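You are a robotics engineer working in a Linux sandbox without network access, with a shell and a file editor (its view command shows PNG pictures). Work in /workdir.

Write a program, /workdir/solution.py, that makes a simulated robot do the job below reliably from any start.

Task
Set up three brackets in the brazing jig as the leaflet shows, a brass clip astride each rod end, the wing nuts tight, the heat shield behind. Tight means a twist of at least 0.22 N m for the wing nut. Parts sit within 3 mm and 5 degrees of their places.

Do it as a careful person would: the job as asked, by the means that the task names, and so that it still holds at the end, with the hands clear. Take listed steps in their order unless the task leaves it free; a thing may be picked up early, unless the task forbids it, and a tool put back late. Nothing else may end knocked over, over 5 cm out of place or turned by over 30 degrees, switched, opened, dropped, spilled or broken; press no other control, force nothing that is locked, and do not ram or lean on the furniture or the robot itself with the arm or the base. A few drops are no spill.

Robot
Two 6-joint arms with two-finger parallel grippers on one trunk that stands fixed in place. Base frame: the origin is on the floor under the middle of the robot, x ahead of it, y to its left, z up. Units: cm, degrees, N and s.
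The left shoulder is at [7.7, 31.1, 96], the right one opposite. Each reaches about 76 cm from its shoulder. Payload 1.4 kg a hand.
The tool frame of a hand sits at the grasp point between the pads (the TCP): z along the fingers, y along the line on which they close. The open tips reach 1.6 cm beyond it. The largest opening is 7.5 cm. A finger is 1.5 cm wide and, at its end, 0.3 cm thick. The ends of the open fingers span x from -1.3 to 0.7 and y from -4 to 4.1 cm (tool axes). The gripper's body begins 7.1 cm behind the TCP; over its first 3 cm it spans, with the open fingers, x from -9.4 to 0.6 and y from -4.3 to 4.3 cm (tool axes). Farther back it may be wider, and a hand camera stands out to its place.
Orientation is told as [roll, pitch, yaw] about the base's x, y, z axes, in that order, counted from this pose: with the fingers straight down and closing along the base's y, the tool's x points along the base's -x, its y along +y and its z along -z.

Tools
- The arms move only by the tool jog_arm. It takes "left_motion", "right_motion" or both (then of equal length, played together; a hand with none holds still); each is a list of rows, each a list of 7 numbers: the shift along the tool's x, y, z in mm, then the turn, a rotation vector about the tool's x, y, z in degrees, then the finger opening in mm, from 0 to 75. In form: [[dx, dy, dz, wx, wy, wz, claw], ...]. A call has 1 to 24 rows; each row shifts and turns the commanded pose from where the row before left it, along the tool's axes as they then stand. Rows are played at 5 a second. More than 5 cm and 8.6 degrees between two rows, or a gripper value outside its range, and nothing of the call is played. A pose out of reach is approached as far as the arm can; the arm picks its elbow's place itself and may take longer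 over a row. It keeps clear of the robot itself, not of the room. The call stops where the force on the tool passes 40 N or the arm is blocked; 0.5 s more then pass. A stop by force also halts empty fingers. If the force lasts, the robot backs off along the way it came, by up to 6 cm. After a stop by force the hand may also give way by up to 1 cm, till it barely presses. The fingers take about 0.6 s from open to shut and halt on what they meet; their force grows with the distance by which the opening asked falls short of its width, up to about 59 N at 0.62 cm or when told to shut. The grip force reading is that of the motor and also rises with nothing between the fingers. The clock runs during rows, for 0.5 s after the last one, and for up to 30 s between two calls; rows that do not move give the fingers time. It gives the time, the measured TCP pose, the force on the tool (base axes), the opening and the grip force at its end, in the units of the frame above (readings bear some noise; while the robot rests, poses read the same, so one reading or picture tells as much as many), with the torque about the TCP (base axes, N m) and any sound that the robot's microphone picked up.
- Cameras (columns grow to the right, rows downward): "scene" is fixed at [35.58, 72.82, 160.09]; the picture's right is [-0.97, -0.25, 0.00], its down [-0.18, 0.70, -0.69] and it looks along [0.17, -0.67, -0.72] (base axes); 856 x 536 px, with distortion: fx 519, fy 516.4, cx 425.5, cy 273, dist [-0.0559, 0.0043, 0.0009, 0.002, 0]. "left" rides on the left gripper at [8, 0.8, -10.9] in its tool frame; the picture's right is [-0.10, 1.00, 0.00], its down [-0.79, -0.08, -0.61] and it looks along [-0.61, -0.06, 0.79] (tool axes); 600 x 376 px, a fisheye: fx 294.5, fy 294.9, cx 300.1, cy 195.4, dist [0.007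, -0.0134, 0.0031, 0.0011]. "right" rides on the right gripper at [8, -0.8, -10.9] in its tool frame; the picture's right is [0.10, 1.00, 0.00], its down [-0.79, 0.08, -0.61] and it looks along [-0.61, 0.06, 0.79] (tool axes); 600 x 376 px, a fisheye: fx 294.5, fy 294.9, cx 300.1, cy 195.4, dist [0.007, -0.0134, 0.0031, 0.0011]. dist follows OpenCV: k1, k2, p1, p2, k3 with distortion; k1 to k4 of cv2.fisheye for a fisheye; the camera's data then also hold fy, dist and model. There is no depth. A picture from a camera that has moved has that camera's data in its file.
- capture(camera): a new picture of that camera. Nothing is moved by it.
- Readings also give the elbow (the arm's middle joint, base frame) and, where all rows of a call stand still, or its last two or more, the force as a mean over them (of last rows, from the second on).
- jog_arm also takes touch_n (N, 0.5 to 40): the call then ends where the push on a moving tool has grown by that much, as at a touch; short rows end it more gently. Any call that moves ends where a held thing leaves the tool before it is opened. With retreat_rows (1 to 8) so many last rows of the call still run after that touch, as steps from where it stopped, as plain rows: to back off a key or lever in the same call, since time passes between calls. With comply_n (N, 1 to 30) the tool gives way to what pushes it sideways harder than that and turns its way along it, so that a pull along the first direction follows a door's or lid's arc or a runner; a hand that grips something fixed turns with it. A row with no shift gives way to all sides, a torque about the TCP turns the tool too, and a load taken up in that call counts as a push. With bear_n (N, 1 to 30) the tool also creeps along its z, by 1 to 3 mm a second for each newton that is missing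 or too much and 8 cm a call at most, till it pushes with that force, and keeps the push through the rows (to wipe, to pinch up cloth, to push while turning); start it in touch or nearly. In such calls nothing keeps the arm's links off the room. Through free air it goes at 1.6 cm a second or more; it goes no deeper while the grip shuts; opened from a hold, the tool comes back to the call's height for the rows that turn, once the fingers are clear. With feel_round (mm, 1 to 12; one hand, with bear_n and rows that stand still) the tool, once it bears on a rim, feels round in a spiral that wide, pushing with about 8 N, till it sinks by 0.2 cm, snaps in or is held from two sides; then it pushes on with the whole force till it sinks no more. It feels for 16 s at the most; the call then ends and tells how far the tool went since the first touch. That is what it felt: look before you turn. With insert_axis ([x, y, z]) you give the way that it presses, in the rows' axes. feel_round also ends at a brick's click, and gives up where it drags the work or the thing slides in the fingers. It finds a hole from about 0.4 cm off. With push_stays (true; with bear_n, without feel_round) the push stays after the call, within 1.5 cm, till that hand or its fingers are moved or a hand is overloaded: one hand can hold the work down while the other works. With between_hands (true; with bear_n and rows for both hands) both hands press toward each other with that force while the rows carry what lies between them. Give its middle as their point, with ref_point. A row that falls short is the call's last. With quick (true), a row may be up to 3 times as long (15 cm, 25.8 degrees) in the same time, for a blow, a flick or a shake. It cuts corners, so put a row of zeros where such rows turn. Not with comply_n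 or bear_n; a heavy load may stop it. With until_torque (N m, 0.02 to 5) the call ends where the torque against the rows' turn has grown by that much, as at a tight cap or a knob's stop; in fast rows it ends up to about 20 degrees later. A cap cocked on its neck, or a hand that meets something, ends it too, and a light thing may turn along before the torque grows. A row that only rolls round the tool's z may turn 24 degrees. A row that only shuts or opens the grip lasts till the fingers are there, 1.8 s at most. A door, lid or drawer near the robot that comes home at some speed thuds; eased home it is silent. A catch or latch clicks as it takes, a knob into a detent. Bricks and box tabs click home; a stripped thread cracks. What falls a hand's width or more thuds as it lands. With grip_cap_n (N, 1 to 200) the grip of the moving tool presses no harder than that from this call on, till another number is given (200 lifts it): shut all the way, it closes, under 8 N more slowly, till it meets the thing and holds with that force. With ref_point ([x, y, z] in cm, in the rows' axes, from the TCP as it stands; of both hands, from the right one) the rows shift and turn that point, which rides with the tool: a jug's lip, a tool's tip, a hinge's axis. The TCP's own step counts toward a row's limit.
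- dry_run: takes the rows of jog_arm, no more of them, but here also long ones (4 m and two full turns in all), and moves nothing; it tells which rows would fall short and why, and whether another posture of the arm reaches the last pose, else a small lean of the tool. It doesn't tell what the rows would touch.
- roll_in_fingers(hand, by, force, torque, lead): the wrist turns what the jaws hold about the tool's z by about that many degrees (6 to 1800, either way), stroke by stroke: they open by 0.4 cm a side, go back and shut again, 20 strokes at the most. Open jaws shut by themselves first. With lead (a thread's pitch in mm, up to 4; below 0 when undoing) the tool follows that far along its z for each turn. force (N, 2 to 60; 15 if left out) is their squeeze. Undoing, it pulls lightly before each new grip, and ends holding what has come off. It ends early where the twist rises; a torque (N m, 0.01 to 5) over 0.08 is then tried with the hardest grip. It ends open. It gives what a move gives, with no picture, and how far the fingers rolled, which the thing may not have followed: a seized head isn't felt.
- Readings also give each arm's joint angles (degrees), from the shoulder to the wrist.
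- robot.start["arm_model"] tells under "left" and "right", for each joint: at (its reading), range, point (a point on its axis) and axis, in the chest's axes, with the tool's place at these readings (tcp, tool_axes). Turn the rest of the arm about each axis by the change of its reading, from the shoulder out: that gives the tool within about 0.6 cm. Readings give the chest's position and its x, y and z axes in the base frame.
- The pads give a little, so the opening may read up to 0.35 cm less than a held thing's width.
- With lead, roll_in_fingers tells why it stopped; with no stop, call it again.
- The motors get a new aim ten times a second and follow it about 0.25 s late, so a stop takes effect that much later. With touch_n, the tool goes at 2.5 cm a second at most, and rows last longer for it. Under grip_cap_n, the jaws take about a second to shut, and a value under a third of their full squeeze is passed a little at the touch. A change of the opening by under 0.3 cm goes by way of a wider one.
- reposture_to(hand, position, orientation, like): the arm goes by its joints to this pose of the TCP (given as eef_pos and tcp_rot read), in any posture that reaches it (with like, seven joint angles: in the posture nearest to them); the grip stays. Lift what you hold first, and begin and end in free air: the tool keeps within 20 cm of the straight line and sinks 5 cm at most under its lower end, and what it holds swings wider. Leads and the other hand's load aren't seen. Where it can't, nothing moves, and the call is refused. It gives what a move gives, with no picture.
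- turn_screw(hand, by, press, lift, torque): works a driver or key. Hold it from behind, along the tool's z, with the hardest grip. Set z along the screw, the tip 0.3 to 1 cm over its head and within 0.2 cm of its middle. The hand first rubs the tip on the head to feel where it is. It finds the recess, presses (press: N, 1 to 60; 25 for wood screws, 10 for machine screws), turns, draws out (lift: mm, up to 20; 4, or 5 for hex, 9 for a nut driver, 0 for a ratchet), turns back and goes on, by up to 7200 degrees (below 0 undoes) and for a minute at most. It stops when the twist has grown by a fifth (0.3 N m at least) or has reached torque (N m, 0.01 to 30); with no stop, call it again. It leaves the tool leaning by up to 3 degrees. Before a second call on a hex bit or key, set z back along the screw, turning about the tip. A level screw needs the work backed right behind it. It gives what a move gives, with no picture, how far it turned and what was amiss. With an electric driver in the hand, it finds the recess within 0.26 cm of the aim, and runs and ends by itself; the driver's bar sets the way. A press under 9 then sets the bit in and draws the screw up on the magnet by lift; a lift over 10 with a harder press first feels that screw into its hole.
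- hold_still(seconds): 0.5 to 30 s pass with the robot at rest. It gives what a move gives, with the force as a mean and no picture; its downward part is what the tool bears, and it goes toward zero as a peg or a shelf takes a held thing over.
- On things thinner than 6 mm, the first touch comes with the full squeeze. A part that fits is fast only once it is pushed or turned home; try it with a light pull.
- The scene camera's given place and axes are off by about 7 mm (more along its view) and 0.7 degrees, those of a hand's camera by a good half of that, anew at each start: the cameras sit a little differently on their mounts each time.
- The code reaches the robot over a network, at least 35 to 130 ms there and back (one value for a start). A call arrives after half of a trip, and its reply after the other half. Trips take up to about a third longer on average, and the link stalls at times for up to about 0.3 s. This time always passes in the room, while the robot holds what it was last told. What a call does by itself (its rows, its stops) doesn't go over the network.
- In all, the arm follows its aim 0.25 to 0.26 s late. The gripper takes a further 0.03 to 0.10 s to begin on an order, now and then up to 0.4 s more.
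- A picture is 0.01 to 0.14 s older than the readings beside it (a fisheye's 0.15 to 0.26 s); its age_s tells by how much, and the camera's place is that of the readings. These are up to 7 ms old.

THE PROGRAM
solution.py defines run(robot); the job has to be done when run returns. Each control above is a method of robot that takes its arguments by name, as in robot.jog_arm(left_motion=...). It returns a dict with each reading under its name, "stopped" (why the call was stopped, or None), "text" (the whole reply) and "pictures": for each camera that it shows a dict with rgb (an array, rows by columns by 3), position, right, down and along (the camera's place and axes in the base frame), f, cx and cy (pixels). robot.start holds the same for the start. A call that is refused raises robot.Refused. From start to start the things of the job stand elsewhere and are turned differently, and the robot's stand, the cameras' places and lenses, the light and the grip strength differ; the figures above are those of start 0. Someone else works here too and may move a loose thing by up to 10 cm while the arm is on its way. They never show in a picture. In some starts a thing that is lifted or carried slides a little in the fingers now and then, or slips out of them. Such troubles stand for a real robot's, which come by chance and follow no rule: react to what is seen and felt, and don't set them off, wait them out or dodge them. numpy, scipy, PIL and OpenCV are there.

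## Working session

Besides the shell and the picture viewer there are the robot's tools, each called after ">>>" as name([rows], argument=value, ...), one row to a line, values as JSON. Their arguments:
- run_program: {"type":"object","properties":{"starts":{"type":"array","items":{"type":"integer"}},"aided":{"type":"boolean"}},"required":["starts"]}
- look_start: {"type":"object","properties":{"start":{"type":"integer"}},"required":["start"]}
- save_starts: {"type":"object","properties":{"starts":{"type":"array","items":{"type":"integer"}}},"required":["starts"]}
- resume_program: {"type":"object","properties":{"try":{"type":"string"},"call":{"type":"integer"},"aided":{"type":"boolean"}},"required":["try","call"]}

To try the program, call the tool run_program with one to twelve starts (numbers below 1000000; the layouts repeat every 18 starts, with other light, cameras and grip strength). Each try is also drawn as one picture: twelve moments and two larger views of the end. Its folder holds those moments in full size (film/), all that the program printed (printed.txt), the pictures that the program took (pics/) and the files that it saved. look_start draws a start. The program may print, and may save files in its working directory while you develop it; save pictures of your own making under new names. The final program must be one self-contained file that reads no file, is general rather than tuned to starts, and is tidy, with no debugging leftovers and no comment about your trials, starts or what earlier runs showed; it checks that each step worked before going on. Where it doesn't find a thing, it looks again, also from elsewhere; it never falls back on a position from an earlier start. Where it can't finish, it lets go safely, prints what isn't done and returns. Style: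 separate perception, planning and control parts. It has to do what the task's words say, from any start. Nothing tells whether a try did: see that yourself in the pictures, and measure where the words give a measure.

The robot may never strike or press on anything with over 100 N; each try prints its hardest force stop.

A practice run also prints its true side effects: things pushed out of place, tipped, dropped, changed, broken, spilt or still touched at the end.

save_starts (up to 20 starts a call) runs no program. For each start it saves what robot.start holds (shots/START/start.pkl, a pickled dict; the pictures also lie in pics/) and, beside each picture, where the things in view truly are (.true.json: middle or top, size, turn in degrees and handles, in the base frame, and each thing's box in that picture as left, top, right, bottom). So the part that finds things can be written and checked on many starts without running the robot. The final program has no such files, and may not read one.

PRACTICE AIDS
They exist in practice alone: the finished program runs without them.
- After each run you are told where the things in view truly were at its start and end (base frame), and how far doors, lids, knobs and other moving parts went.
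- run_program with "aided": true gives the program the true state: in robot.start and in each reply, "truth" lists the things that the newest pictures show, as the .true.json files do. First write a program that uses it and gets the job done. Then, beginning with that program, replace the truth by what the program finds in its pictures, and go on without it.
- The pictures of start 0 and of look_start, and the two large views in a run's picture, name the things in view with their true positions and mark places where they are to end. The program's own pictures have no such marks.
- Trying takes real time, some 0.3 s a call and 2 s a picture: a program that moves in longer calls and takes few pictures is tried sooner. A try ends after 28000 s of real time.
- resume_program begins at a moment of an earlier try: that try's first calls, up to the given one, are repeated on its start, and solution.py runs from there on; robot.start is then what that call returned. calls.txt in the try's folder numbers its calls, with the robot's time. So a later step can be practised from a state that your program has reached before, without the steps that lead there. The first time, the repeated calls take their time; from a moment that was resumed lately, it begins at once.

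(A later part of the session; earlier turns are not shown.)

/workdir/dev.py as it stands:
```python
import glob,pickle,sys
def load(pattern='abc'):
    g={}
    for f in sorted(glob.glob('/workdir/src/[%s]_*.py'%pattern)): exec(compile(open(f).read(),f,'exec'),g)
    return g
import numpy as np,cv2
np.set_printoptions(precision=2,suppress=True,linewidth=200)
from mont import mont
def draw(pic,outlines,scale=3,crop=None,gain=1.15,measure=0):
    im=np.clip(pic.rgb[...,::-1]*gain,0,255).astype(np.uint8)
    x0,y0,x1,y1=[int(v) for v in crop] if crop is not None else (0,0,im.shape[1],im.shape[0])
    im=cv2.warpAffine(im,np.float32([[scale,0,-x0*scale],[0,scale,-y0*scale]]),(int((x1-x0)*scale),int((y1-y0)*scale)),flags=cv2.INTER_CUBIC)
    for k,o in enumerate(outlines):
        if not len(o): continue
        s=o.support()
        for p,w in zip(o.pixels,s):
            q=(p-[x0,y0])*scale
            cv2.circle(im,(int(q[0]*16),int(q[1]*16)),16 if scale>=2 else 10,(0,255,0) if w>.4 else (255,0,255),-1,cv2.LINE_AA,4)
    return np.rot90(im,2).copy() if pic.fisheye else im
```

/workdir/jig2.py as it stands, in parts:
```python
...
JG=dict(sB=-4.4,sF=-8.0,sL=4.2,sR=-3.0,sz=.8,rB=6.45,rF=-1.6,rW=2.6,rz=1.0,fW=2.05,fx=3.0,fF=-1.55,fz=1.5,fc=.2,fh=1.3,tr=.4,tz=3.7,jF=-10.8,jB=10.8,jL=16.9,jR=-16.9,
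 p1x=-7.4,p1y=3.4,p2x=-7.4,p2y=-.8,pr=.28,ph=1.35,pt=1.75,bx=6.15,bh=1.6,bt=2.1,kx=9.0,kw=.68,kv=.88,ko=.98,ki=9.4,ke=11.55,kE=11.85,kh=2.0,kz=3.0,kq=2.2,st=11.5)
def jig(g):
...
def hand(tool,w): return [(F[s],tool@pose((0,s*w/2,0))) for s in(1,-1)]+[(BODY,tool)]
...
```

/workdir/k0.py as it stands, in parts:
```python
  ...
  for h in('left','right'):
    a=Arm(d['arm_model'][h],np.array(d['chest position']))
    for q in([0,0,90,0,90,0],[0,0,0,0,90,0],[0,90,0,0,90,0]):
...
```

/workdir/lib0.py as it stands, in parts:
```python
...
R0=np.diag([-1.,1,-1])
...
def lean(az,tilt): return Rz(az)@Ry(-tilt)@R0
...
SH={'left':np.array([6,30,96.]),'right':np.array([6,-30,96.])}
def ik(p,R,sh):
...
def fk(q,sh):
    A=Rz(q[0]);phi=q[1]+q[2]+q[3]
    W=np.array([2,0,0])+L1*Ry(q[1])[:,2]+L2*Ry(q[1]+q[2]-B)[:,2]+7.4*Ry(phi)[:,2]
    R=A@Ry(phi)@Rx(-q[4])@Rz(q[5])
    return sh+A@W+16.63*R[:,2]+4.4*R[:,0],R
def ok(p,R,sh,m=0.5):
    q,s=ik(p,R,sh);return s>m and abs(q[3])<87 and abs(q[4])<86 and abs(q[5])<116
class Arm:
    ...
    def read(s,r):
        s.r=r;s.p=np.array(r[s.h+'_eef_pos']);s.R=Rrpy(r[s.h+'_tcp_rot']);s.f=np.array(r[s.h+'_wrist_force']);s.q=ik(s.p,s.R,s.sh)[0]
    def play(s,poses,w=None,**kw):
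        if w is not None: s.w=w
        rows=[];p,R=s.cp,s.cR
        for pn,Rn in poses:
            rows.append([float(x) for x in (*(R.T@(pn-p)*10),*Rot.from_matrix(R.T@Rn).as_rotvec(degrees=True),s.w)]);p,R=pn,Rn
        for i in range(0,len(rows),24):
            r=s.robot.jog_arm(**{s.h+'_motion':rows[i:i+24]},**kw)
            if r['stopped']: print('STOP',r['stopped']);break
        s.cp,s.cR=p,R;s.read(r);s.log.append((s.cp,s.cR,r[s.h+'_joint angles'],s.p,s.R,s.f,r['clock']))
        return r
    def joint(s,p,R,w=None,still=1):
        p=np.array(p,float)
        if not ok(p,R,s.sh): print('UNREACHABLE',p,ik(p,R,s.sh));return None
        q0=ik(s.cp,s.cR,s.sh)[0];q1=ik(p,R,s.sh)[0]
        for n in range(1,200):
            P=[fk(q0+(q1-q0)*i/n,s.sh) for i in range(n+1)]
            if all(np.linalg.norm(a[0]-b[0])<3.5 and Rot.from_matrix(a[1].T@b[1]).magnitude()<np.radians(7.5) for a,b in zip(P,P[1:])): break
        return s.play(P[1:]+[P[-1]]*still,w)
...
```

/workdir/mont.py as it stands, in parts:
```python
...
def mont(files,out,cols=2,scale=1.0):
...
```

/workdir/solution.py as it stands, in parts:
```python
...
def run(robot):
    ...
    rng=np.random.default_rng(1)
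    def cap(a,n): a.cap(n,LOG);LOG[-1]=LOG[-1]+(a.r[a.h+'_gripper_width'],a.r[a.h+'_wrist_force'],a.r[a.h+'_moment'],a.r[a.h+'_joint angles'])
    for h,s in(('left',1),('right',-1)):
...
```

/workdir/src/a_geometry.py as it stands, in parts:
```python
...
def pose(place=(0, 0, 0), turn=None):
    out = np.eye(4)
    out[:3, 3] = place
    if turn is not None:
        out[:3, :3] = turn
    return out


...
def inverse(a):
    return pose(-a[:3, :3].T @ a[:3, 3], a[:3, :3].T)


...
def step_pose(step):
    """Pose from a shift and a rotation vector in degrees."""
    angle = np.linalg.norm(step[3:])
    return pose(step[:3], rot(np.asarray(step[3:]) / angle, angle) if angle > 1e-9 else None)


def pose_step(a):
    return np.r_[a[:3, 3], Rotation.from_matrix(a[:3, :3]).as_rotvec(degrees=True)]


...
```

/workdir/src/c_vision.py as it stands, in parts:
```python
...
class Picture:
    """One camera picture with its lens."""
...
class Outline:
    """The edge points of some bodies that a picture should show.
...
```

```bash
cd /workdir && cat runs/005_start8/printed.txt | head -20; grep -n "" runs/005_start8/calls.txt | sed -n 44,56p | cut -c1-260; cat > kin.py <<'E'
from anyfit import *
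import lib0
C=pickle.load(open('cal.pkl','rb'))
def chain(q,sh):
    T=pose(sh)@pose((0,0,0),rot(Z,q[0]));fr=[(T[:3,3],Z)]
    T=T@pose((2,0,0),rot(Y,q[1]));fr.append((T[:3,3],T[:3,1]))
    T=T@pose((0,0,26.4),rot(Y,q[2]));fr.append((T[:3,3],T[:3,1]))
    T=T@pose((-6,0,24.5),rot(Y,q[3]));fr.append((T[:3,3],T[:3,1]))
    T=T@pose((0,0,7.4),rot(X,-q[4]));fr.append((T[:3,3],-T[:3,0]))
    T=T@pose((0,0,0),rot(Z,q[5]));fr.append((T[:3,3],T[:3,2]))
    return T@pose((4.4,0,16.63)),fr
def torques(q,sh):
    T,fr=chain(q,sh)
    ms=[(1,1.5,(fr[1][0]+fr[2][0])/2),(2,1.0,(fr[2][0]+fr[3][0])/2),(3,.47,fr[4][0]*.7+fr[3][0]*.3),(4,.4,fr[4][0]+3*T[:3,2]),(5,.7,fr[4][0]+9*T[:3,2]+1.*T[:3,0])]
    return np.array([sum(np.cross(c-fr[j][0],-Z*m*9.81)@fr[j][1] for i,m,c in ms if i>=j)/100 for j in range(6)])
for k in[('8','fork0'),('8','fork1'),('8','calleft3')]: print(k,pose_step(C[k]['mount']))
if __name__=='__main__':
  for n in'83':
    for h in('left','right'):
        V=[v for k,v in C.items() if k[0]==n and v['h']==h and k[1].startswith('cal')];sh=lib0.SH[h]
        Q=np.array([lib0.ik(v['T'][:3,3],v['T'][:3,:3],sh)[0] for v in V]);tau=np.array([torques(q,sh) for q in Q]);TT=[v['cam']@inverse(v['mount']) for v in V]
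        for name,use in(('offs',[]),('offs+flex',[1,2,3,4])):
            def res(x,raw=False):
                out=[]
                for q,t,Tt in zip(Q,tau,TT):
                    k=np.zeros(6);k[use]=x[15:];T=chain(q+x[:6]+k*t,sh)[0]@step_pose(np.r_[x[9:12],x[12:15]])
                    out.append(pose_step(inverse(T)@pose(x[6:9])@Tt))
                out=np.array(out)
                return out if raw else np.r_[(out/[.05,.05,.05,.15,.15,.15]).ravel(),x[:6]/3,x[9:12]/.05,x[12:15]/.5,x[15:]/2]
            r=least_squares(res,np.r_[np.zeros(6),51,-5,81.5,np.zeros(6+len(use))]);x=r.x
            print(n,h,name,'off',x[:6],'jig',x[6:9],'fl',x[9:15],'k',x[15:],'rms',res(x,1).std(0))
        if n=='8' and h=='left': print(np.c_[Q,tau[:,1:],res(x,1)])
E
python kin.py
```

```text
every row is in reach
left hand would fall short: row 1 (row 1: the arm would meet the other arm; short by 34.4 cm and 0.0 degrees; no clear posture reaches the last pose from here)
44:44 53.9 s jog_arm
45:45 54.0 s capture
46:46 56.8 s jog_arm
47:47 59.9 s jog_arm
48:48 60.0 s capture
49:49 63.0 s jog_arm
50:50 63.1 s capture
51:51 65.7 s jog_arm
52:52 65.8 s capture
53:53 68.4 s jog_arm
54:54 70.2 s jog_arm
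55:55 70.2 s capture
56:56 71.8 s jog_arm
('8', 'fork0') [  8.35   1.37 -10.95 -28.75 -31.49  92.05]
('8', 'fork1') [  8.43   1.33 -10.76 -28.72 -31.61  91.67]
('8', 'calleft3') [  8.53   1.32 -10.75 -28.47 -31.32  91.8 ]
8 left offs off [ 0.82  0.3   0.23 -6.52  0.02 -0.43] jig [53.6  -5.03 80.84] fl [-0.08 -0.    0.06  0.22  0.23 -0.01] k [] rms [0.11 0.08 0.11 0.16 0.26 0.16]
8 left offs+flex off [ 0.89  0.    0.34 -6.34  0.   -0.33] jig [53.61 -4.95 80.99] fl [-0.09  0.    0.08  0.23  0.16 -0.05] k [ 0.02 -0.06  0.41  0.26] rms [0.11 0.08 0.1  0.16 0.26 0.15]
[[-40.89  25.56  79.48  45.59   5.9  -10.17   9.64   5.93   0.81  -0.06  -0.    -0.03  -0.1    0.12   0.19  -0.37   0.04]
 [-33.5   54.57  39.71  82.25  11.62 -76.96  12.15   5.14   0.09  -0.08   0.     0.11   0.12  -0.04   0.3    0.04   0.26]
 [-45.6   41.49  61.17  62.22  16.17 -45.37  11.23   5.53   0.41  -0.15  -0.     0.06   0.04   0.18  -0.09   0.15   0.02]
 [-43.83  49.94  50.67  68.18   8.28 -36.4   11.99   5.4    0.29  -0.06   0.     0.02   0.06   0.01  -0.03  -0.19  -0.02]
 [-48.16  50.08  52.61  59.44  27.   -54.46  12.21   5.61   0.49  -0.27  -0.    -0.07   0.09   0.2   -0.03   0.03   0.17]
 [-11.28  32.04  81.9   50.55 -37.69  64.53  10.02   5.46   0.41   0.39   0.    -0.1    0.14  -0.08  -0.02   0.06  -0.3 ]
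 [-45.09  47.82  50.13  75.1   19.56 -71.87  11.66   5.29   0.19  -0.18   0.    -0.03  -0.01   0.08  -0.01   0.04   0.1 ]
 [-35.8   36.58  66.97  56.6    6.01 -15.12  10.79   5.66   0.54  -0.06  -0.    -0.03  -0.03   0.03  -0.12  -0.04  -0.09]
 [-32.53  44.1   52.12  64.33  -6.29  18.32  11.59   5.61   0.53   0.06  -0.    -0.02  -0.13  -0.1   -0.09  -0.19  -0.02]
 [-34.4   44.03  48.71  72.98  -4.29  15.98  11.38   5.4    0.37   0.04   0.    -0.01   0.01  -0.06   0.05  -0.2    0.02]
 [-32.86  26.31  90.28  41.29  -7.84  18.32   9.41   5.6    0.61   0.07   0.     0.32  -0.12   0.05   0.09   0.78  -0.1 ]
 [-28.37  30.06  84.69  39.05  -5.31  10.06  10.06   5.75   0.72   0.05   0.    -0.11   0.05  -0.13   0.05  -0.11   0.09]
 [-25.16  32.85  73.03  60.39  -5.58  23.22  10.14   5.48   0.36   0.04  -0.    -0.21  -0.07  -0.09  -0.28  -0.31  -0.11]
 [-44.48  43.41  57.49  62.69  27.75 -58.8   11.47   5.57   0.45  -0.28   0.    -0.    -0.06   0.07   0.25  -0.02   0.18]
 [-18.54  45.6   57.43  65.09 -15.06  50.41  11.58   5.44   0.32   0.14   0.    -0.02   0.    -0.16  -0.28   0.2   -0.32]
 [-33.02  19.85  95.1   35.21 -19.01  30.32   8.76   5.84   0.82   0.18  -0.     0.02  -0.01  -0.03   0.03   0.16   0.09]]
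8 right offs off [-0.85  0.57  0.23  3.37  1.06  2.05] jig [49.37 -5.57 81.3 ] fl [-0.13  0.01  0.05 -0.16 -0.5  -0.04] k [] rms [0.1  0.08 0.12 0.19 0.24 0.26]
8 right offs+flex off [-0.73 -0.71  0.48  4.35  1.08  2.01] jig [49.15 -5.6  82.  ] fl [-0.14 -0.01  0.06 -0.1  -0.64  0.11] k [ 0.07 -0.19  0.96  0.56] rms [0.08 0.08 0.12 0.19 0.21 0.21]
3 left offs off [ 0.03  0.38  0.71 -2.84 -0.38  1.8 ] jig [51.57 -5.65 80.64] fl [-0.08  0.06  0.02 -0.24  0.07 -0.42] k [] rms [0.08 0.06 0.12 0.22 0.27 0.3 ]
3 left offs+flex off [ 0.16 -0.47 -4.14 -2.2  -0.36  1.94] jig [51.65 -5.54 80.78] fl [-0.12  0.07  0.08 -0.15 -0.13 -0.45] k [0.08 0.78 0.04 0.93] rms [0.07 0.06 0.1  0.22 0.25 0.27]
3 right offs off [-0.09  0.46  0.85 -0.34 -0.72 -3.79] jig [50.47 -5.98 80.76] fl [-0.05  0.02 -0.02 -0.15 -0.25 -0.27] k [] rms [0.09 0.09 0.12 0.18 0.19 0.2 ]
3 right offs+flex off [-0.03 -0.35  1.68  0.39 -0.7  -3.86] jig [50.35 -6.01 81.28] fl [-0.06  0.01  0.   -0.09 -0.37 -0.15] k [ 0.04 -0.27  0.92  0.48] rms [0.08 0.09 0.12 0.17 0.19 0.16]
```

```bash
cd /workdir && cat > kin2.py <<'E'
from kin import *
for n in'83':
    for h in('left','right'):
        V=[v for k,v in C.items() if k[0]==n and v['h']==h and k[1].startswith('cal')];sh=lib0.SH[h]
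        Q=np.array([lib0.ik(v['T'][:3,3],v['T'][:3,:3],sh)[0] for v in V]);TT=[v['cam']@inverse(v['mount']) for v in V]
        for name in('flange','pivot','jigfixed','wristpivot'):
            def res(x,raw=False):
                out=[]
                for q,Tt in zip(Q,TT):
                    T=chain(q+x[:6],sh)[0]
                    if name=='pivot': T[:3,3]=chain(q+np.r_[x[15:18],0,0,0],sh)[0][:3,3]
                    if name=='wristpivot': T[:3,3]=chain(q+np.r_[x[15:21]],sh)[0][:3,3]
                    T=T@step_pose(np.r_[x[9:12],x[12:15]])
                    out.append(pose_step(inverse(T)@pose(x[6:9])@Tt))
                out=np.array(out)
                return out if raw else np.r_[(out/[.1,.1,.1,.2,.2,.2]).ravel(),x[:6]/5,x[9:12]/(3 if name=='flange' else .1),x[12:15]/.5,x[15:]/3,(x[6:9]-[50.8,-5.2,81.5])/(.1 if name=='jigfixed' else 100)]
            r=least_squares(res,np.r_[np.zeros(6),51,-5,81.5,np.zeros(12)]);x=r.x
            print(n,h,name,'%.0f'%(2*r.cost),'off',x[:6],'jig',x[6:9],'fl',x[9:15],'k',x[15:],'rms',res(x,1).std(0))
E
python kin2.py | tail -16
```

```text
8 left flange 96 off [ 0.71  0.35  0.33 -6.7   0.07 -0.53] jig [53.61 -5.15 80.62] fl [-0.05 -0.01  0.21  0.2   0.25 -0.01] k [0. 0. 0. 0. 0. 0.] rms [0.11 0.08 0.11 0.15 0.26 0.16]
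8 left pivot 184 off [ 0.62 -2.01 -2.01 -2.01  0.11 -0.61] jig [52.43 -4.6  81.06] fl [ 0.03 -0.23 -0.21  0.18  0.27 -0.01] k [ 0.67  2.24 -4.02  0.    0.    0.  ] rms [0.18 0.13 0.17 0.15 0.26 0.17]
8 left jigfixed 390 off [-0.67 -2.31  2.55 -6.15  0.17 -1.74] jig [51.88 -5.51 81.62] fl [ 0.11 -0.    0.04 -0.35  0.16 -0.01] k [0. 0. 0. 0. 0. 0.] rms [0.19 0.2  0.21 0.26 0.26 0.17]
8 left wristpivot 88 off [ 0.62 -2.01 -2.01 -2.01  0.11 -0.6 ] jig [53.23 -5.05 80.59] fl [-0.04 -0.01  0.01  0.18  0.27 -0.01] k [ 1.12  0.77 -0.15 -5.57 -1.5  -1.02] rms [0.1  0.08 0.08 0.15 0.26 0.17]
8 right flange 112 off [-0.86  0.6   0.24  3.28  0.98  1.98] jig [49.43 -5.58 81.27] fl [-0.16  0.02  0.07 -0.22 -0.46  0.02] k [0. 0. 0. 0. 0. 0.] rms [0.1  0.07 0.12 0.17 0.23 0.26]
8 right pivot 182 off [-0.93  1.37  1.37  1.37  0.91  1.92] jig [49.75 -5.77 79.75] fl [-0.11  0.09  0.21 -0.29 -0.43  0.02] k [-0.84  1.15  2.62  0.    0.    0.  ] rms [0.15 0.11 0.19 0.16 0.23 0.26]
8 right jigfixed 226 off [-1.2   1.64 -1.47  3.86  0.91  1.74] jig [50.11 -5.55 81.4 ] fl [-0.29  0.03  0.05 -0.38 -0.37 -0.05] k [0. 0. 0. 0. 0. 0.] rms [0.12 0.14 0.15 0.17 0.23 0.27]
8 right wristpivot 92 off [-0.93  1.37  1.37  1.37  0.91  1.92] jig [49.05 -5.4  81.61] fl [-0.12  0.03 -0.02 -0.29 -0.42  0.02] k [-1.23  0.17  0.3   3.79  3.02  2.19] rms [0.07 0.07 0.08 0.16 0.23 0.26]
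3 left flange 125 off [ 0.14  0.37  0.71 -2.85 -0.33  1.46] jig [51.66 -5.55 80.73] fl [-0.12  0.12 -0.05 -0.16  0.09  0.01] k [0. 0. 0. 0. 0. 0.] rms [0.08 0.06 0.12 0.21 0.27 0.31]
3 left pivot 128 off [ 0.38 -0.59 -0.59 -0.59 -0.29  1.68] jig [50.68 -5.66 79.89] fl [-0.01  0.05 -0.11 -0.03  0.1   0.02] k [-0.58  2.23 -0.92  0.    0.    0.  ] rms [0.08 0.08 0.11 0.21 0.27 0.31]
3 left jigfixed 162 off [ 0.   -0.83  0.87 -1.78 -0.35  1.51] jig [51.13 -5.38 81.5 ] fl [-0.01  0.09 -0.05 -0.22  0.07 -0.15] k [0. 0. 0. 0. 0. 0.] rms [0.1  0.08 0.15 0.22 0.27 0.3 ]
3 left wristpivot 105 off [ 0.38 -0.59 -0.59 -0.59 -0.29  1.68] jig [51.11 -5.64 80.26] fl [-0.03  0.03 -0.05 -0.03  0.1   0.02] k [ 0.44  1.04  0.39 -1.84 -2.28  1.48] rms [0.06 0.05 0.08 0.21 0.27 0.31]
3 right flange 92 off [-0.07  0.43  0.79 -0.28 -0.79 -4.  ] jig [50.49 -5.98 80.87] fl [-0.08  0.04 -0.07 -0.19 -0.22 -0.04] k [0. 0. 0. 0. 0. 0.] rms [0.09 0.09 0.12 0.16 0.18 0.2 ]
3 right pivot 81 off [ 0.02  0.31  0.31  0.31 -0.85 -3.92] jig [50.23 -5.85 80.74] fl [-0.03 -0.2  -0.05 -0.2  -0.19 -0.04] k [-0.12  0.5   0.84  0.    0.    0.  ] rms [0.08 0.08 0.1  0.15 0.18 0.21]
3 right jigfixed 138 off [ 0.29  0.64 -0.63  0.86 -0.76 -3.54] jig [50.52 -5.56 81.38] fl [-0.14  0.08 -0.06 -0.02 -0.16 -0.19] k [0. 0. 0. 0. 0. 0.] rms [0.1  0.14 0.12 0.14 0.19 0.23]
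3 right wristpivot 67 off [ 0.02  0.31  0.31  0.31 -0.85 -3.93] jig [50.13 -5.71 81.13] fl [-0.04 -0.04 -0.08 -0.2  -0.19 -0.04] k [-0.48 -0.09  0.93  0.02  1.52 -2.33] rms [0.06 0.06 0.09 0.15 0.18 0.21]
```

```bash
cd /workdir && cat > kin3.py <<'E'
from kin import *
for n in'83':
    for h in('left','right'):
        V=[v for k,v in C.items() if k[0]==n and v['h']==h and k[1].startswith('cal')];sh=lib0.SH[h]
        Q=np.array([lib0.ik(v['T'][:3,3],v['T'][:3,:3],sh)[0] for v in V]);TT=[v['cam']@inverse(v['mount']) for v in V]
        tau=np.array([torques(q,sh) for q in Q]);dQ=np.sign(np.diff(np.r_[Q[:1],Q],axis=0))
        for name in('none','dir','tanh','both','sin','all'):
            def res(x,raw=False):
                out=[]
                for q,Tt,t,d in zip(Q,TT,tau,dQ):
                    e=x[:6].copy()
                    if name in('dir','both','all'): e+=x[15:21]*d
                    if name in('tanh','both','all'): e+=x[21:27]*np.tanh(t/.1)
                    if name in('sin','all'): e+=x[27:33]*(q-Q.mean(0))/57
                    T=chain(q+e,sh)[0]@step_pose(np.r_[x[9:12],x[12:15]])
                    out.append(pose_step(inverse(T)@pose(x[6:9])@Tt))
                out=np.array(out)
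                return out if raw else np.r_[(out/[.1,.1,.1,.2,.2,.2]).ravel(),x[:6]/5,x[9:12]/.1,x[12:15]/.5,x[15:27]/.5,x[27:]/2]
            r=least_squares(res,np.r_[np.zeros(6),51,-5,81.5,np.zeros(24)]);x=r.x
            print(n,h,name,'%.0f'%(2*r.cost),'off',x[:6],'jig',x[6:9],'rms',res(x,1).std(0),*[x[i:i+6] for i in(15,21,27) if abs(x[i:i+6]).max()>1e-3])
E
python kin3.py | tail -24
```

```text
8 left none 98 off [ 0.77  0.29  0.22 -6.52  0.06 -0.48] jig [53.59 -5.06 80.86] rms [0.11 0.08 0.11 0.15 0.26 0.16]
8 left dir 69 off [ 0.9   0.74 -0.67 -6.03  0.03 -0.39] jig [53.78 -5.08 80.91] rms [0.11 0.08 0.09 0.11 0.19 0.11] [-0.05 -0.01  0.11 -0.06 -0.09 -0.16]
8 left tanh 97 off [ 0.78  0.26  0.24 -6.51  0.06 -0.48] jig [53.58 -5.05 80.86] rms [0.11 0.08 0.11 0.16 0.25 0.15] [-0.    0.    0.    0.06  0.1   0.02]
8 left both 69 off [ 0.9   0.73 -0.65 -5.95  0.03 -0.39] jig [53.78 -5.08 80.91] rms [0.11 0.08 0.09 0.11 0.19 0.11] [-0.05 -0.01  0.1  -0.06 -0.09 -0.15] [ 0.    0.01 -0.01 -0.09  0.01  0.01]
8 left sin 78 off [ 0.92  0.77 -1.56 -5.28 -0.03 -0.32] jig [53.79 -5.06 81.27] rms [0.11 0.08 0.1  0.13 0.22 0.11] [-0.38  0.57  0.53 -0.43 -0.15 -0.27]
8 left all 61 off [ 0.98  0.55 -1.42 -4.93 -0.01 -0.28] jig [53.77 -4.98 81.39] rms [0.1  0.08 0.09 0.11 0.18 0.07] [-0.05 -0.04  0.11  0.02 -0.08 -0.11] [ 0.    0.01 -0.01 -0.24  0.   -0.  ] [-0.04  0.7   0.29 -0.57  0.11 -0.16]
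8 right none 114 off [-0.86  0.57  0.24  3.31  0.98  2.01] jig [49.4  -5.59 81.29] rms [0.1  0.08 0.12 0.17 0.23 0.26]
8 right dir 89 off [-0.94  0.96 -0.19  3.35  0.98  1.94] jig [49.57 -5.57 81.18] rms [0.08 0.08 0.11 0.14 0.22 0.21] [-0.04 -0.02  0.09 -0.05 -0.12 -0.18]
8 right tanh 110 off [-0.87  0.57  0.35  3.08  0.97  2.01] jig [49.38 -5.61 81.22] rms [0.1  0.08 0.12 0.16 0.22 0.24] [ 0.    0.01  0.    0.29  0.23 -0.02]
8 right both 88 off [-0.94  0.95 -0.17  3.23  0.98  1.94] jig [49.56 -5.57 81.17] rms [0.08 0.08 0.11 0.14 0.21 0.2 ] [-0.04 -0.02  0.09 -0.05 -0.11 -0.17] [ 0.    0.01 -0.    0.15  0.07 -0.02]
8 right sin 95 off [-0.71 -0.23 -0.76  5.1   1.01  2.11] jig [49.14 -5.6  82.23] rms [0.09 0.08 0.13 0.16 0.21 0.2 ] [ 0.19  0.6  -0.04 -0.85 -0.12 -0.12]
8 right all 69 off [-0.66 -0.21 -1.02  5.45  0.97  2.17] jig [49.12 -5.58 82.33] rms [0.06 0.08 0.11 0.12 0.15 0.17] [-0.02 -0.1   0.06 -0.07 -0.09 -0.12] [ 0.   -0.   -0.01 -0.02  0.19 -0.01] [ 0.14  0.99 -0.09 -0.87  0.18 -0.01]
3 left none 127 off [ 0.1   0.37  0.69 -2.83 -0.33  1.59] jig [51.62 -5.59 80.66] rms [0.08 0.07 0.12 0.21 0.27 0.31]
3 left dir 79 off [ 0.22  0.47 -0.44 -1.78 -0.33  1.69] jig [51.71 -5.53 81.04] rms [0.07 0.07 0.11 0.18 0.16 0.2 ] [-0.    0.08  0.19 -0.08 -0.09 -0.21]
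3 left tanh 122 off [ 0.13  0.36  0.62 -3.28 -0.36  1.64] jig [51.62 -5.55 80.68] rms [0.08 0.07 0.12 0.21 0.25 0.28] [-0.    0.    0.01  0.68  0.19 -0.2 ]
3 left both 78 off [ 0.22  0.49 -0.45 -2.13 -0.35  1.71] jig [51.71 -5.53 81.03] rms [0.07 0.07 0.11 0.17 0.16 0.2 ] [-0.01  0.08  0.18 -0.08 -0.09 -0.21] [-0.    0.   -0.    0.41  0.06 -0.12]
3 left sin 99 off [ 0.25  0.   -0.16 -1.59 -0.38  1.75] jig [51.58 -5.41 81.27] rms [0.08 0.06 0.12 0.17 0.24 0.24] [ 0.03  0.08 -0.31 -1.13 -0.4  -0.24]
3 left all 69 off [ 0.27 -0.18 -0.17 -1.53 -0.34  1.76] jig [51.56 -5.37 81.4 ] rms [0.07 0.06 0.11 0.17 0.16 0.16] [-0.02  0.06  0.21 -0.   -0.09 -0.17] [ 0.   -0.   -0.    0.14 -0.01 -0.03] [ 0.28 -0.04 -0.59 -0.99 -0.12 -0.11]
3 right none 92 off [-0.06  0.45  0.86 -0.37 -0.79 -3.93] jig [50.48 -5.98 80.76] rms [0.09 0.09 0.12 0.16 0.18 0.2 ]
3 right dir 69 off [-0.13  0.93  0.33 -0.34 -0.79 -3.99] jig [50.67 -5.93 80.63] rms [0.08 0.08 0.11 0.14 0.16 0.16] [-0.07 -0.02  0.1  -0.04 -0.1  -0.17]
3 right tanh 89 off [-0.07  0.45  0.96 -0.51 -0.81 -3.94] jig [50.46 -6.   80.69] rms [0.09 0.09 0.12 0.16 0.17 0.18] [-0.    0.    0.01  0.18  0.2  -0.  ]
3 right both 69 off [-0.13  0.92  0.38 -0.38 -0.8  -3.99] jig [50.66 -5.94 80.6 ] rms [0.08 0.08 0.11 0.14 0.16 0.16] [-0.07 -0.02  0.1  -0.04 -0.08 -0.16] [-0.    0.01  0.    0.07  0.11 -0.  ]
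3 right sin 78 off [ 0.02  0.22 -0.46  1.13 -0.77 -3.9 ] jig [50.44 -5.93 81.45] rms [0.08 0.09 0.12 0.13 0.18 0.16] [-0.07  0.5   0.22 -0.59 -0.07 -0.16]
3 right all 56 off [ 0.08  0.22 -0.72  1.58 -0.82 -3.83] jig [50.41 -5.9  81.56] rms [0.06 0.08 0.11 0.11 0.12 0.14] [-0.05 -0.09  0.04 -0.06 -0.06 -0.12] [-0.    0.   -0.01 -0.08  0.27  0.  ] [ 0.01  0.9   0.22 -0.61  0.33 -0.03]
```

```bash
cd /workdir && cat > t.py <<'E'
from jig2 import *
C=pickle.load(open('cal.pkl','rb'));S=jig(JG);ims=[]
for n in '83':
    LOG=pickle.load(open('runs/005_start%s/log.pkl'%n,'rb'));D={l[0]:l for l in LOG}
    for k in('fork0','fork1','fork2'):
        v=C[n,k];pic=Picture(D[k][2]);print(k,D[k][3],v['joints'],v['force'],v['moment'],D[k][2]['age_s'])
        ims.append(draw(pic,[Outline(pic,v['cam'],[(S,np.eye(4))],hand(v['cam']@inverse(v['mount']),7.5))],1.1))
mont(ims,'v/a.png',3)
E
python t.py
```

```text
fork0 [56.56  4.34 88.46] [22.4, 65.3, 0.0, 27.9, 65.6, 63.7, -46.3] [9.9, -4.4, 0.5] [0.06, 0.09, 0.1] 0.21
fork1 [61.62  8.18 88.14] [22.9, 53.6, 0.0, 54.5, 33.9, 97.7, 9.1] [1.8, -0.3, -2.9] [0.05, 0.11, -0.09] 0.235
fork2 [57.32 12.03 88.8 ] [15.0, 47.4, 0.0, 61.6, 44.1, 66.7, -38.6] [10.4, -3.2, 0.1] [0.01, -0.06, 0.1] 0.238
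fork0 [56.03  5.16 89.27] [22.1, 69.0, 0.0, 18.1, 73.4, 65.5, -42.1] [4.4, -2.4, -0.7] [0.1, 0.08, 0.07] 0.213
fork1 [60.57  9.35 88.94] [22.8, 54.9, 0.0, 48.5, 43.5, 100.4, 12.6] [8.7, -3.2, 0.6] [0.04, 0.12, -0.09] 0.197
fork2 [55.68 12.97 89.73] [15.2, 46.3, 0.0, 60.1, 50.3, 69.7, -34.8] [10.6, -3.6, 0.7] [0.05, -0.06, 0.07] 0.214
```

View /workdir/v/a.png

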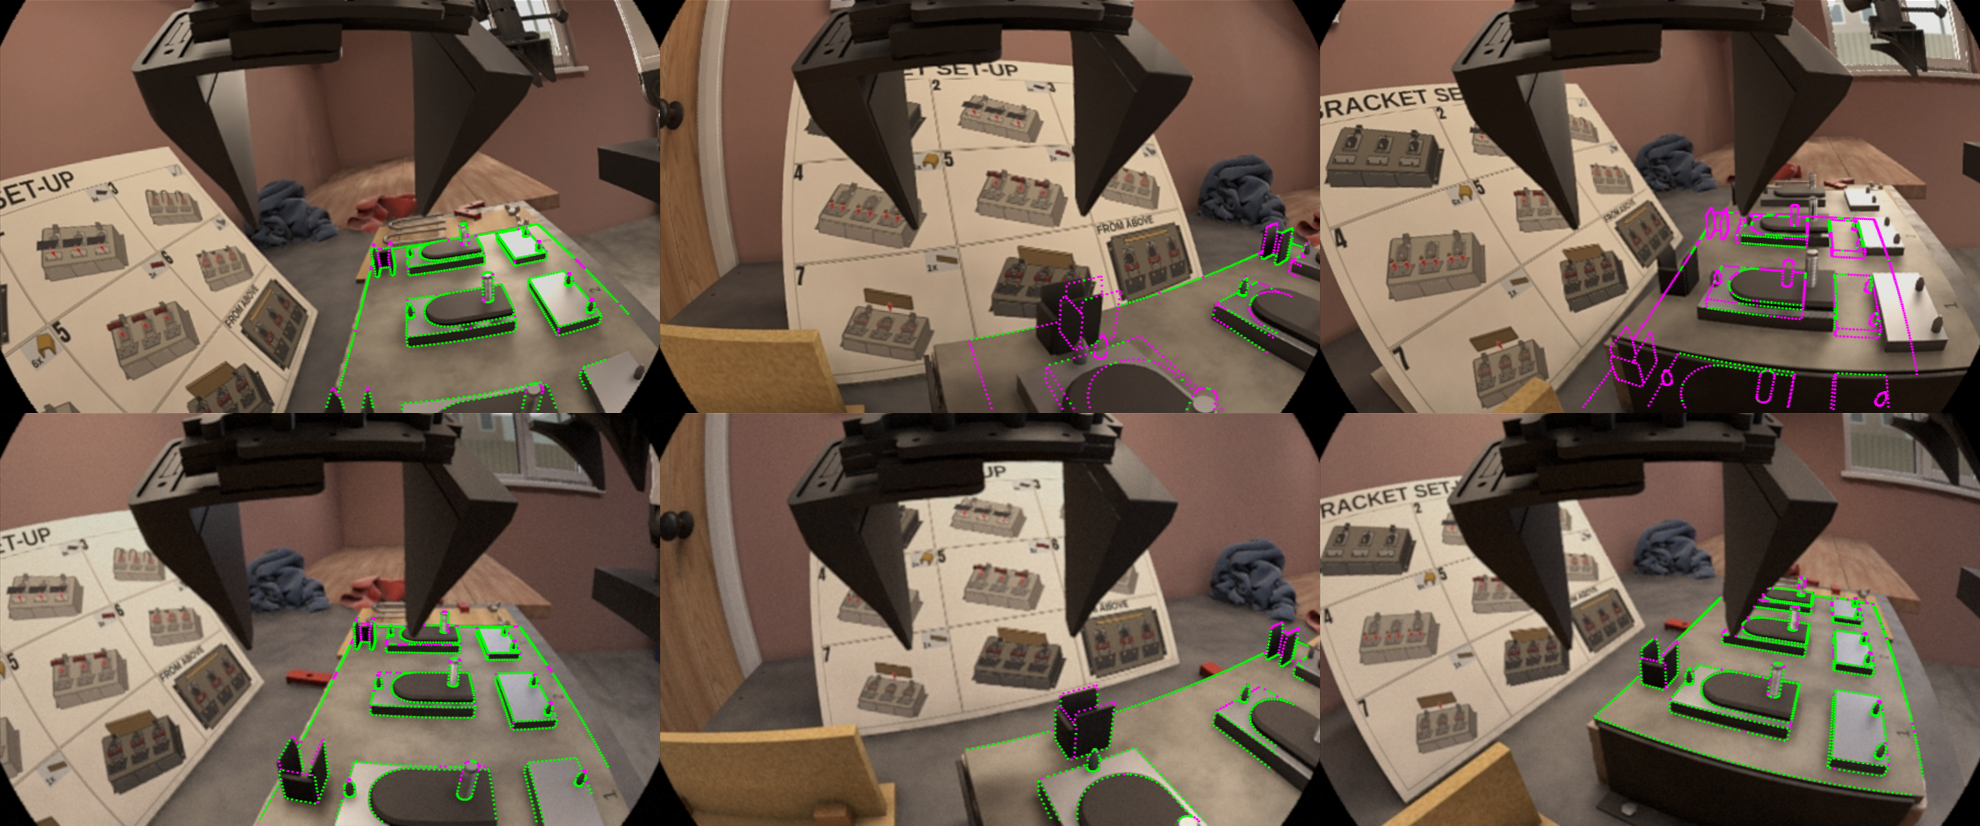

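```bash
cd /workdir && cat > e4.py <<'E'
def rpy(R):
    return [float(v) for v in Rot.from_matrix(R@R0.T).as_euler('xyz',degrees=True)]
def run(robot):
    LOG=[];J=[];A={h:Arm(robot,h) for h in SH}
    def cap(a,n): a.cap(n,LOG);LOG[-1]=LOG[-1]+(a.r[a.h+'_gripper_width'],a.r[a.h+'_wrist_force'],a.r[a.h+'_moment'],a.r[a.h+'_joint angles'])
    def rep(a,p,R):
        t=a.r['clock'];r=robot.reposture_to(hand=a.h,position=[float(v) for v in p],orientation=rpy(R));a.read(r);a.cp,a.cR=np.array(p,float),R
        print('rep',round(r['clock']-t,2),a.q-ik(a.cp,a.cR,a.sh)[0],r['text'][:150].replace('\n',' | '))
    def goq(a,q,tag,n=1):
        a.play([fk(q,a.sh)]*n);J.append((a.h,tag,q.copy(),a.q.copy(),a.r['clock'],a.f,np.array(a.r[a.h+'_moment'])))
    print(robot.start['arm_model']['left'])
    for h,s in(('left',1),('right',-1)):
        a=A[h];rep(a,[52,8*s,92],lean(-20*s,30));rep(a,[52,8*s,92],lean(-20*s,30));q0=ik(a.cp,a.cR,a.sh)[0]
        u=np.array([.15,.25,.25,.5,.4,.5])
        for k in [-8,-4,-2,-1,0,.5,1,1.5,2,1.5,1,.5,0,-.5,-1,-1.5,-2,-2.5,-3,-3.5,-4,-4,-4,-2,0,1,2,3]:
            goq(a,q0+u*k,'step');print(h,k,(a.q-q0)/u,a.f)
        a.read(robot.hold_still(seconds=3));print('held',(a.q-q0)/u)
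        rng=np.random.default_rng(2);n=0
        while n<20:
            p=np.array([rng.uniform(38,68),rng.uniform(-14,40)*s,rng.uniform(88,94)]);Rm=lean(rng.uniform(-85,45)*s,rng.uniform(0,45))
            if not ok(p,Rm,a.sh,1.) or p[0]>60 and abs(p[1])<22: continue
            qa=ik(a.cp,a.cR,a.sh)[0];a.joint(p,Rm);q=ik(p,Rm,a.sh)[0];J.append((h,'big',q,a.q.copy(),a.r['clock'],a.f,q-qa));n+=1
            d=rng.choice([-1,1],6)*u*8;goq(a,q+d/2,'mid');goq(a,q+d,'mid2',2)
        for sl in(2,1,.5,.2):
            R=lean(-75*s,35);p=np.array([50,4*s,90.])
            while ik(p,R,a.sh)[1]>sl: p[0]+=.02
            a.joint([45,15*s,98],lean(0,25));a.joint(p,R,still=1);cap(a,'far%s%.1f_0'%(h,sl));q1=a.q
            a.read(robot.hold_still(seconds=1.5));cap(a,'far%s%.1f_1'%(h,sl));print('far',sl,ik(p,R,a.sh)[0],q1,a.q)
        a.joint([35,35*s,102],lean(0,10))
    pickle.dump((LOG,J),open('log.pkl','wb'))
E
cat lib0.py e4.py > solution.py
```

```text
(no output)
```

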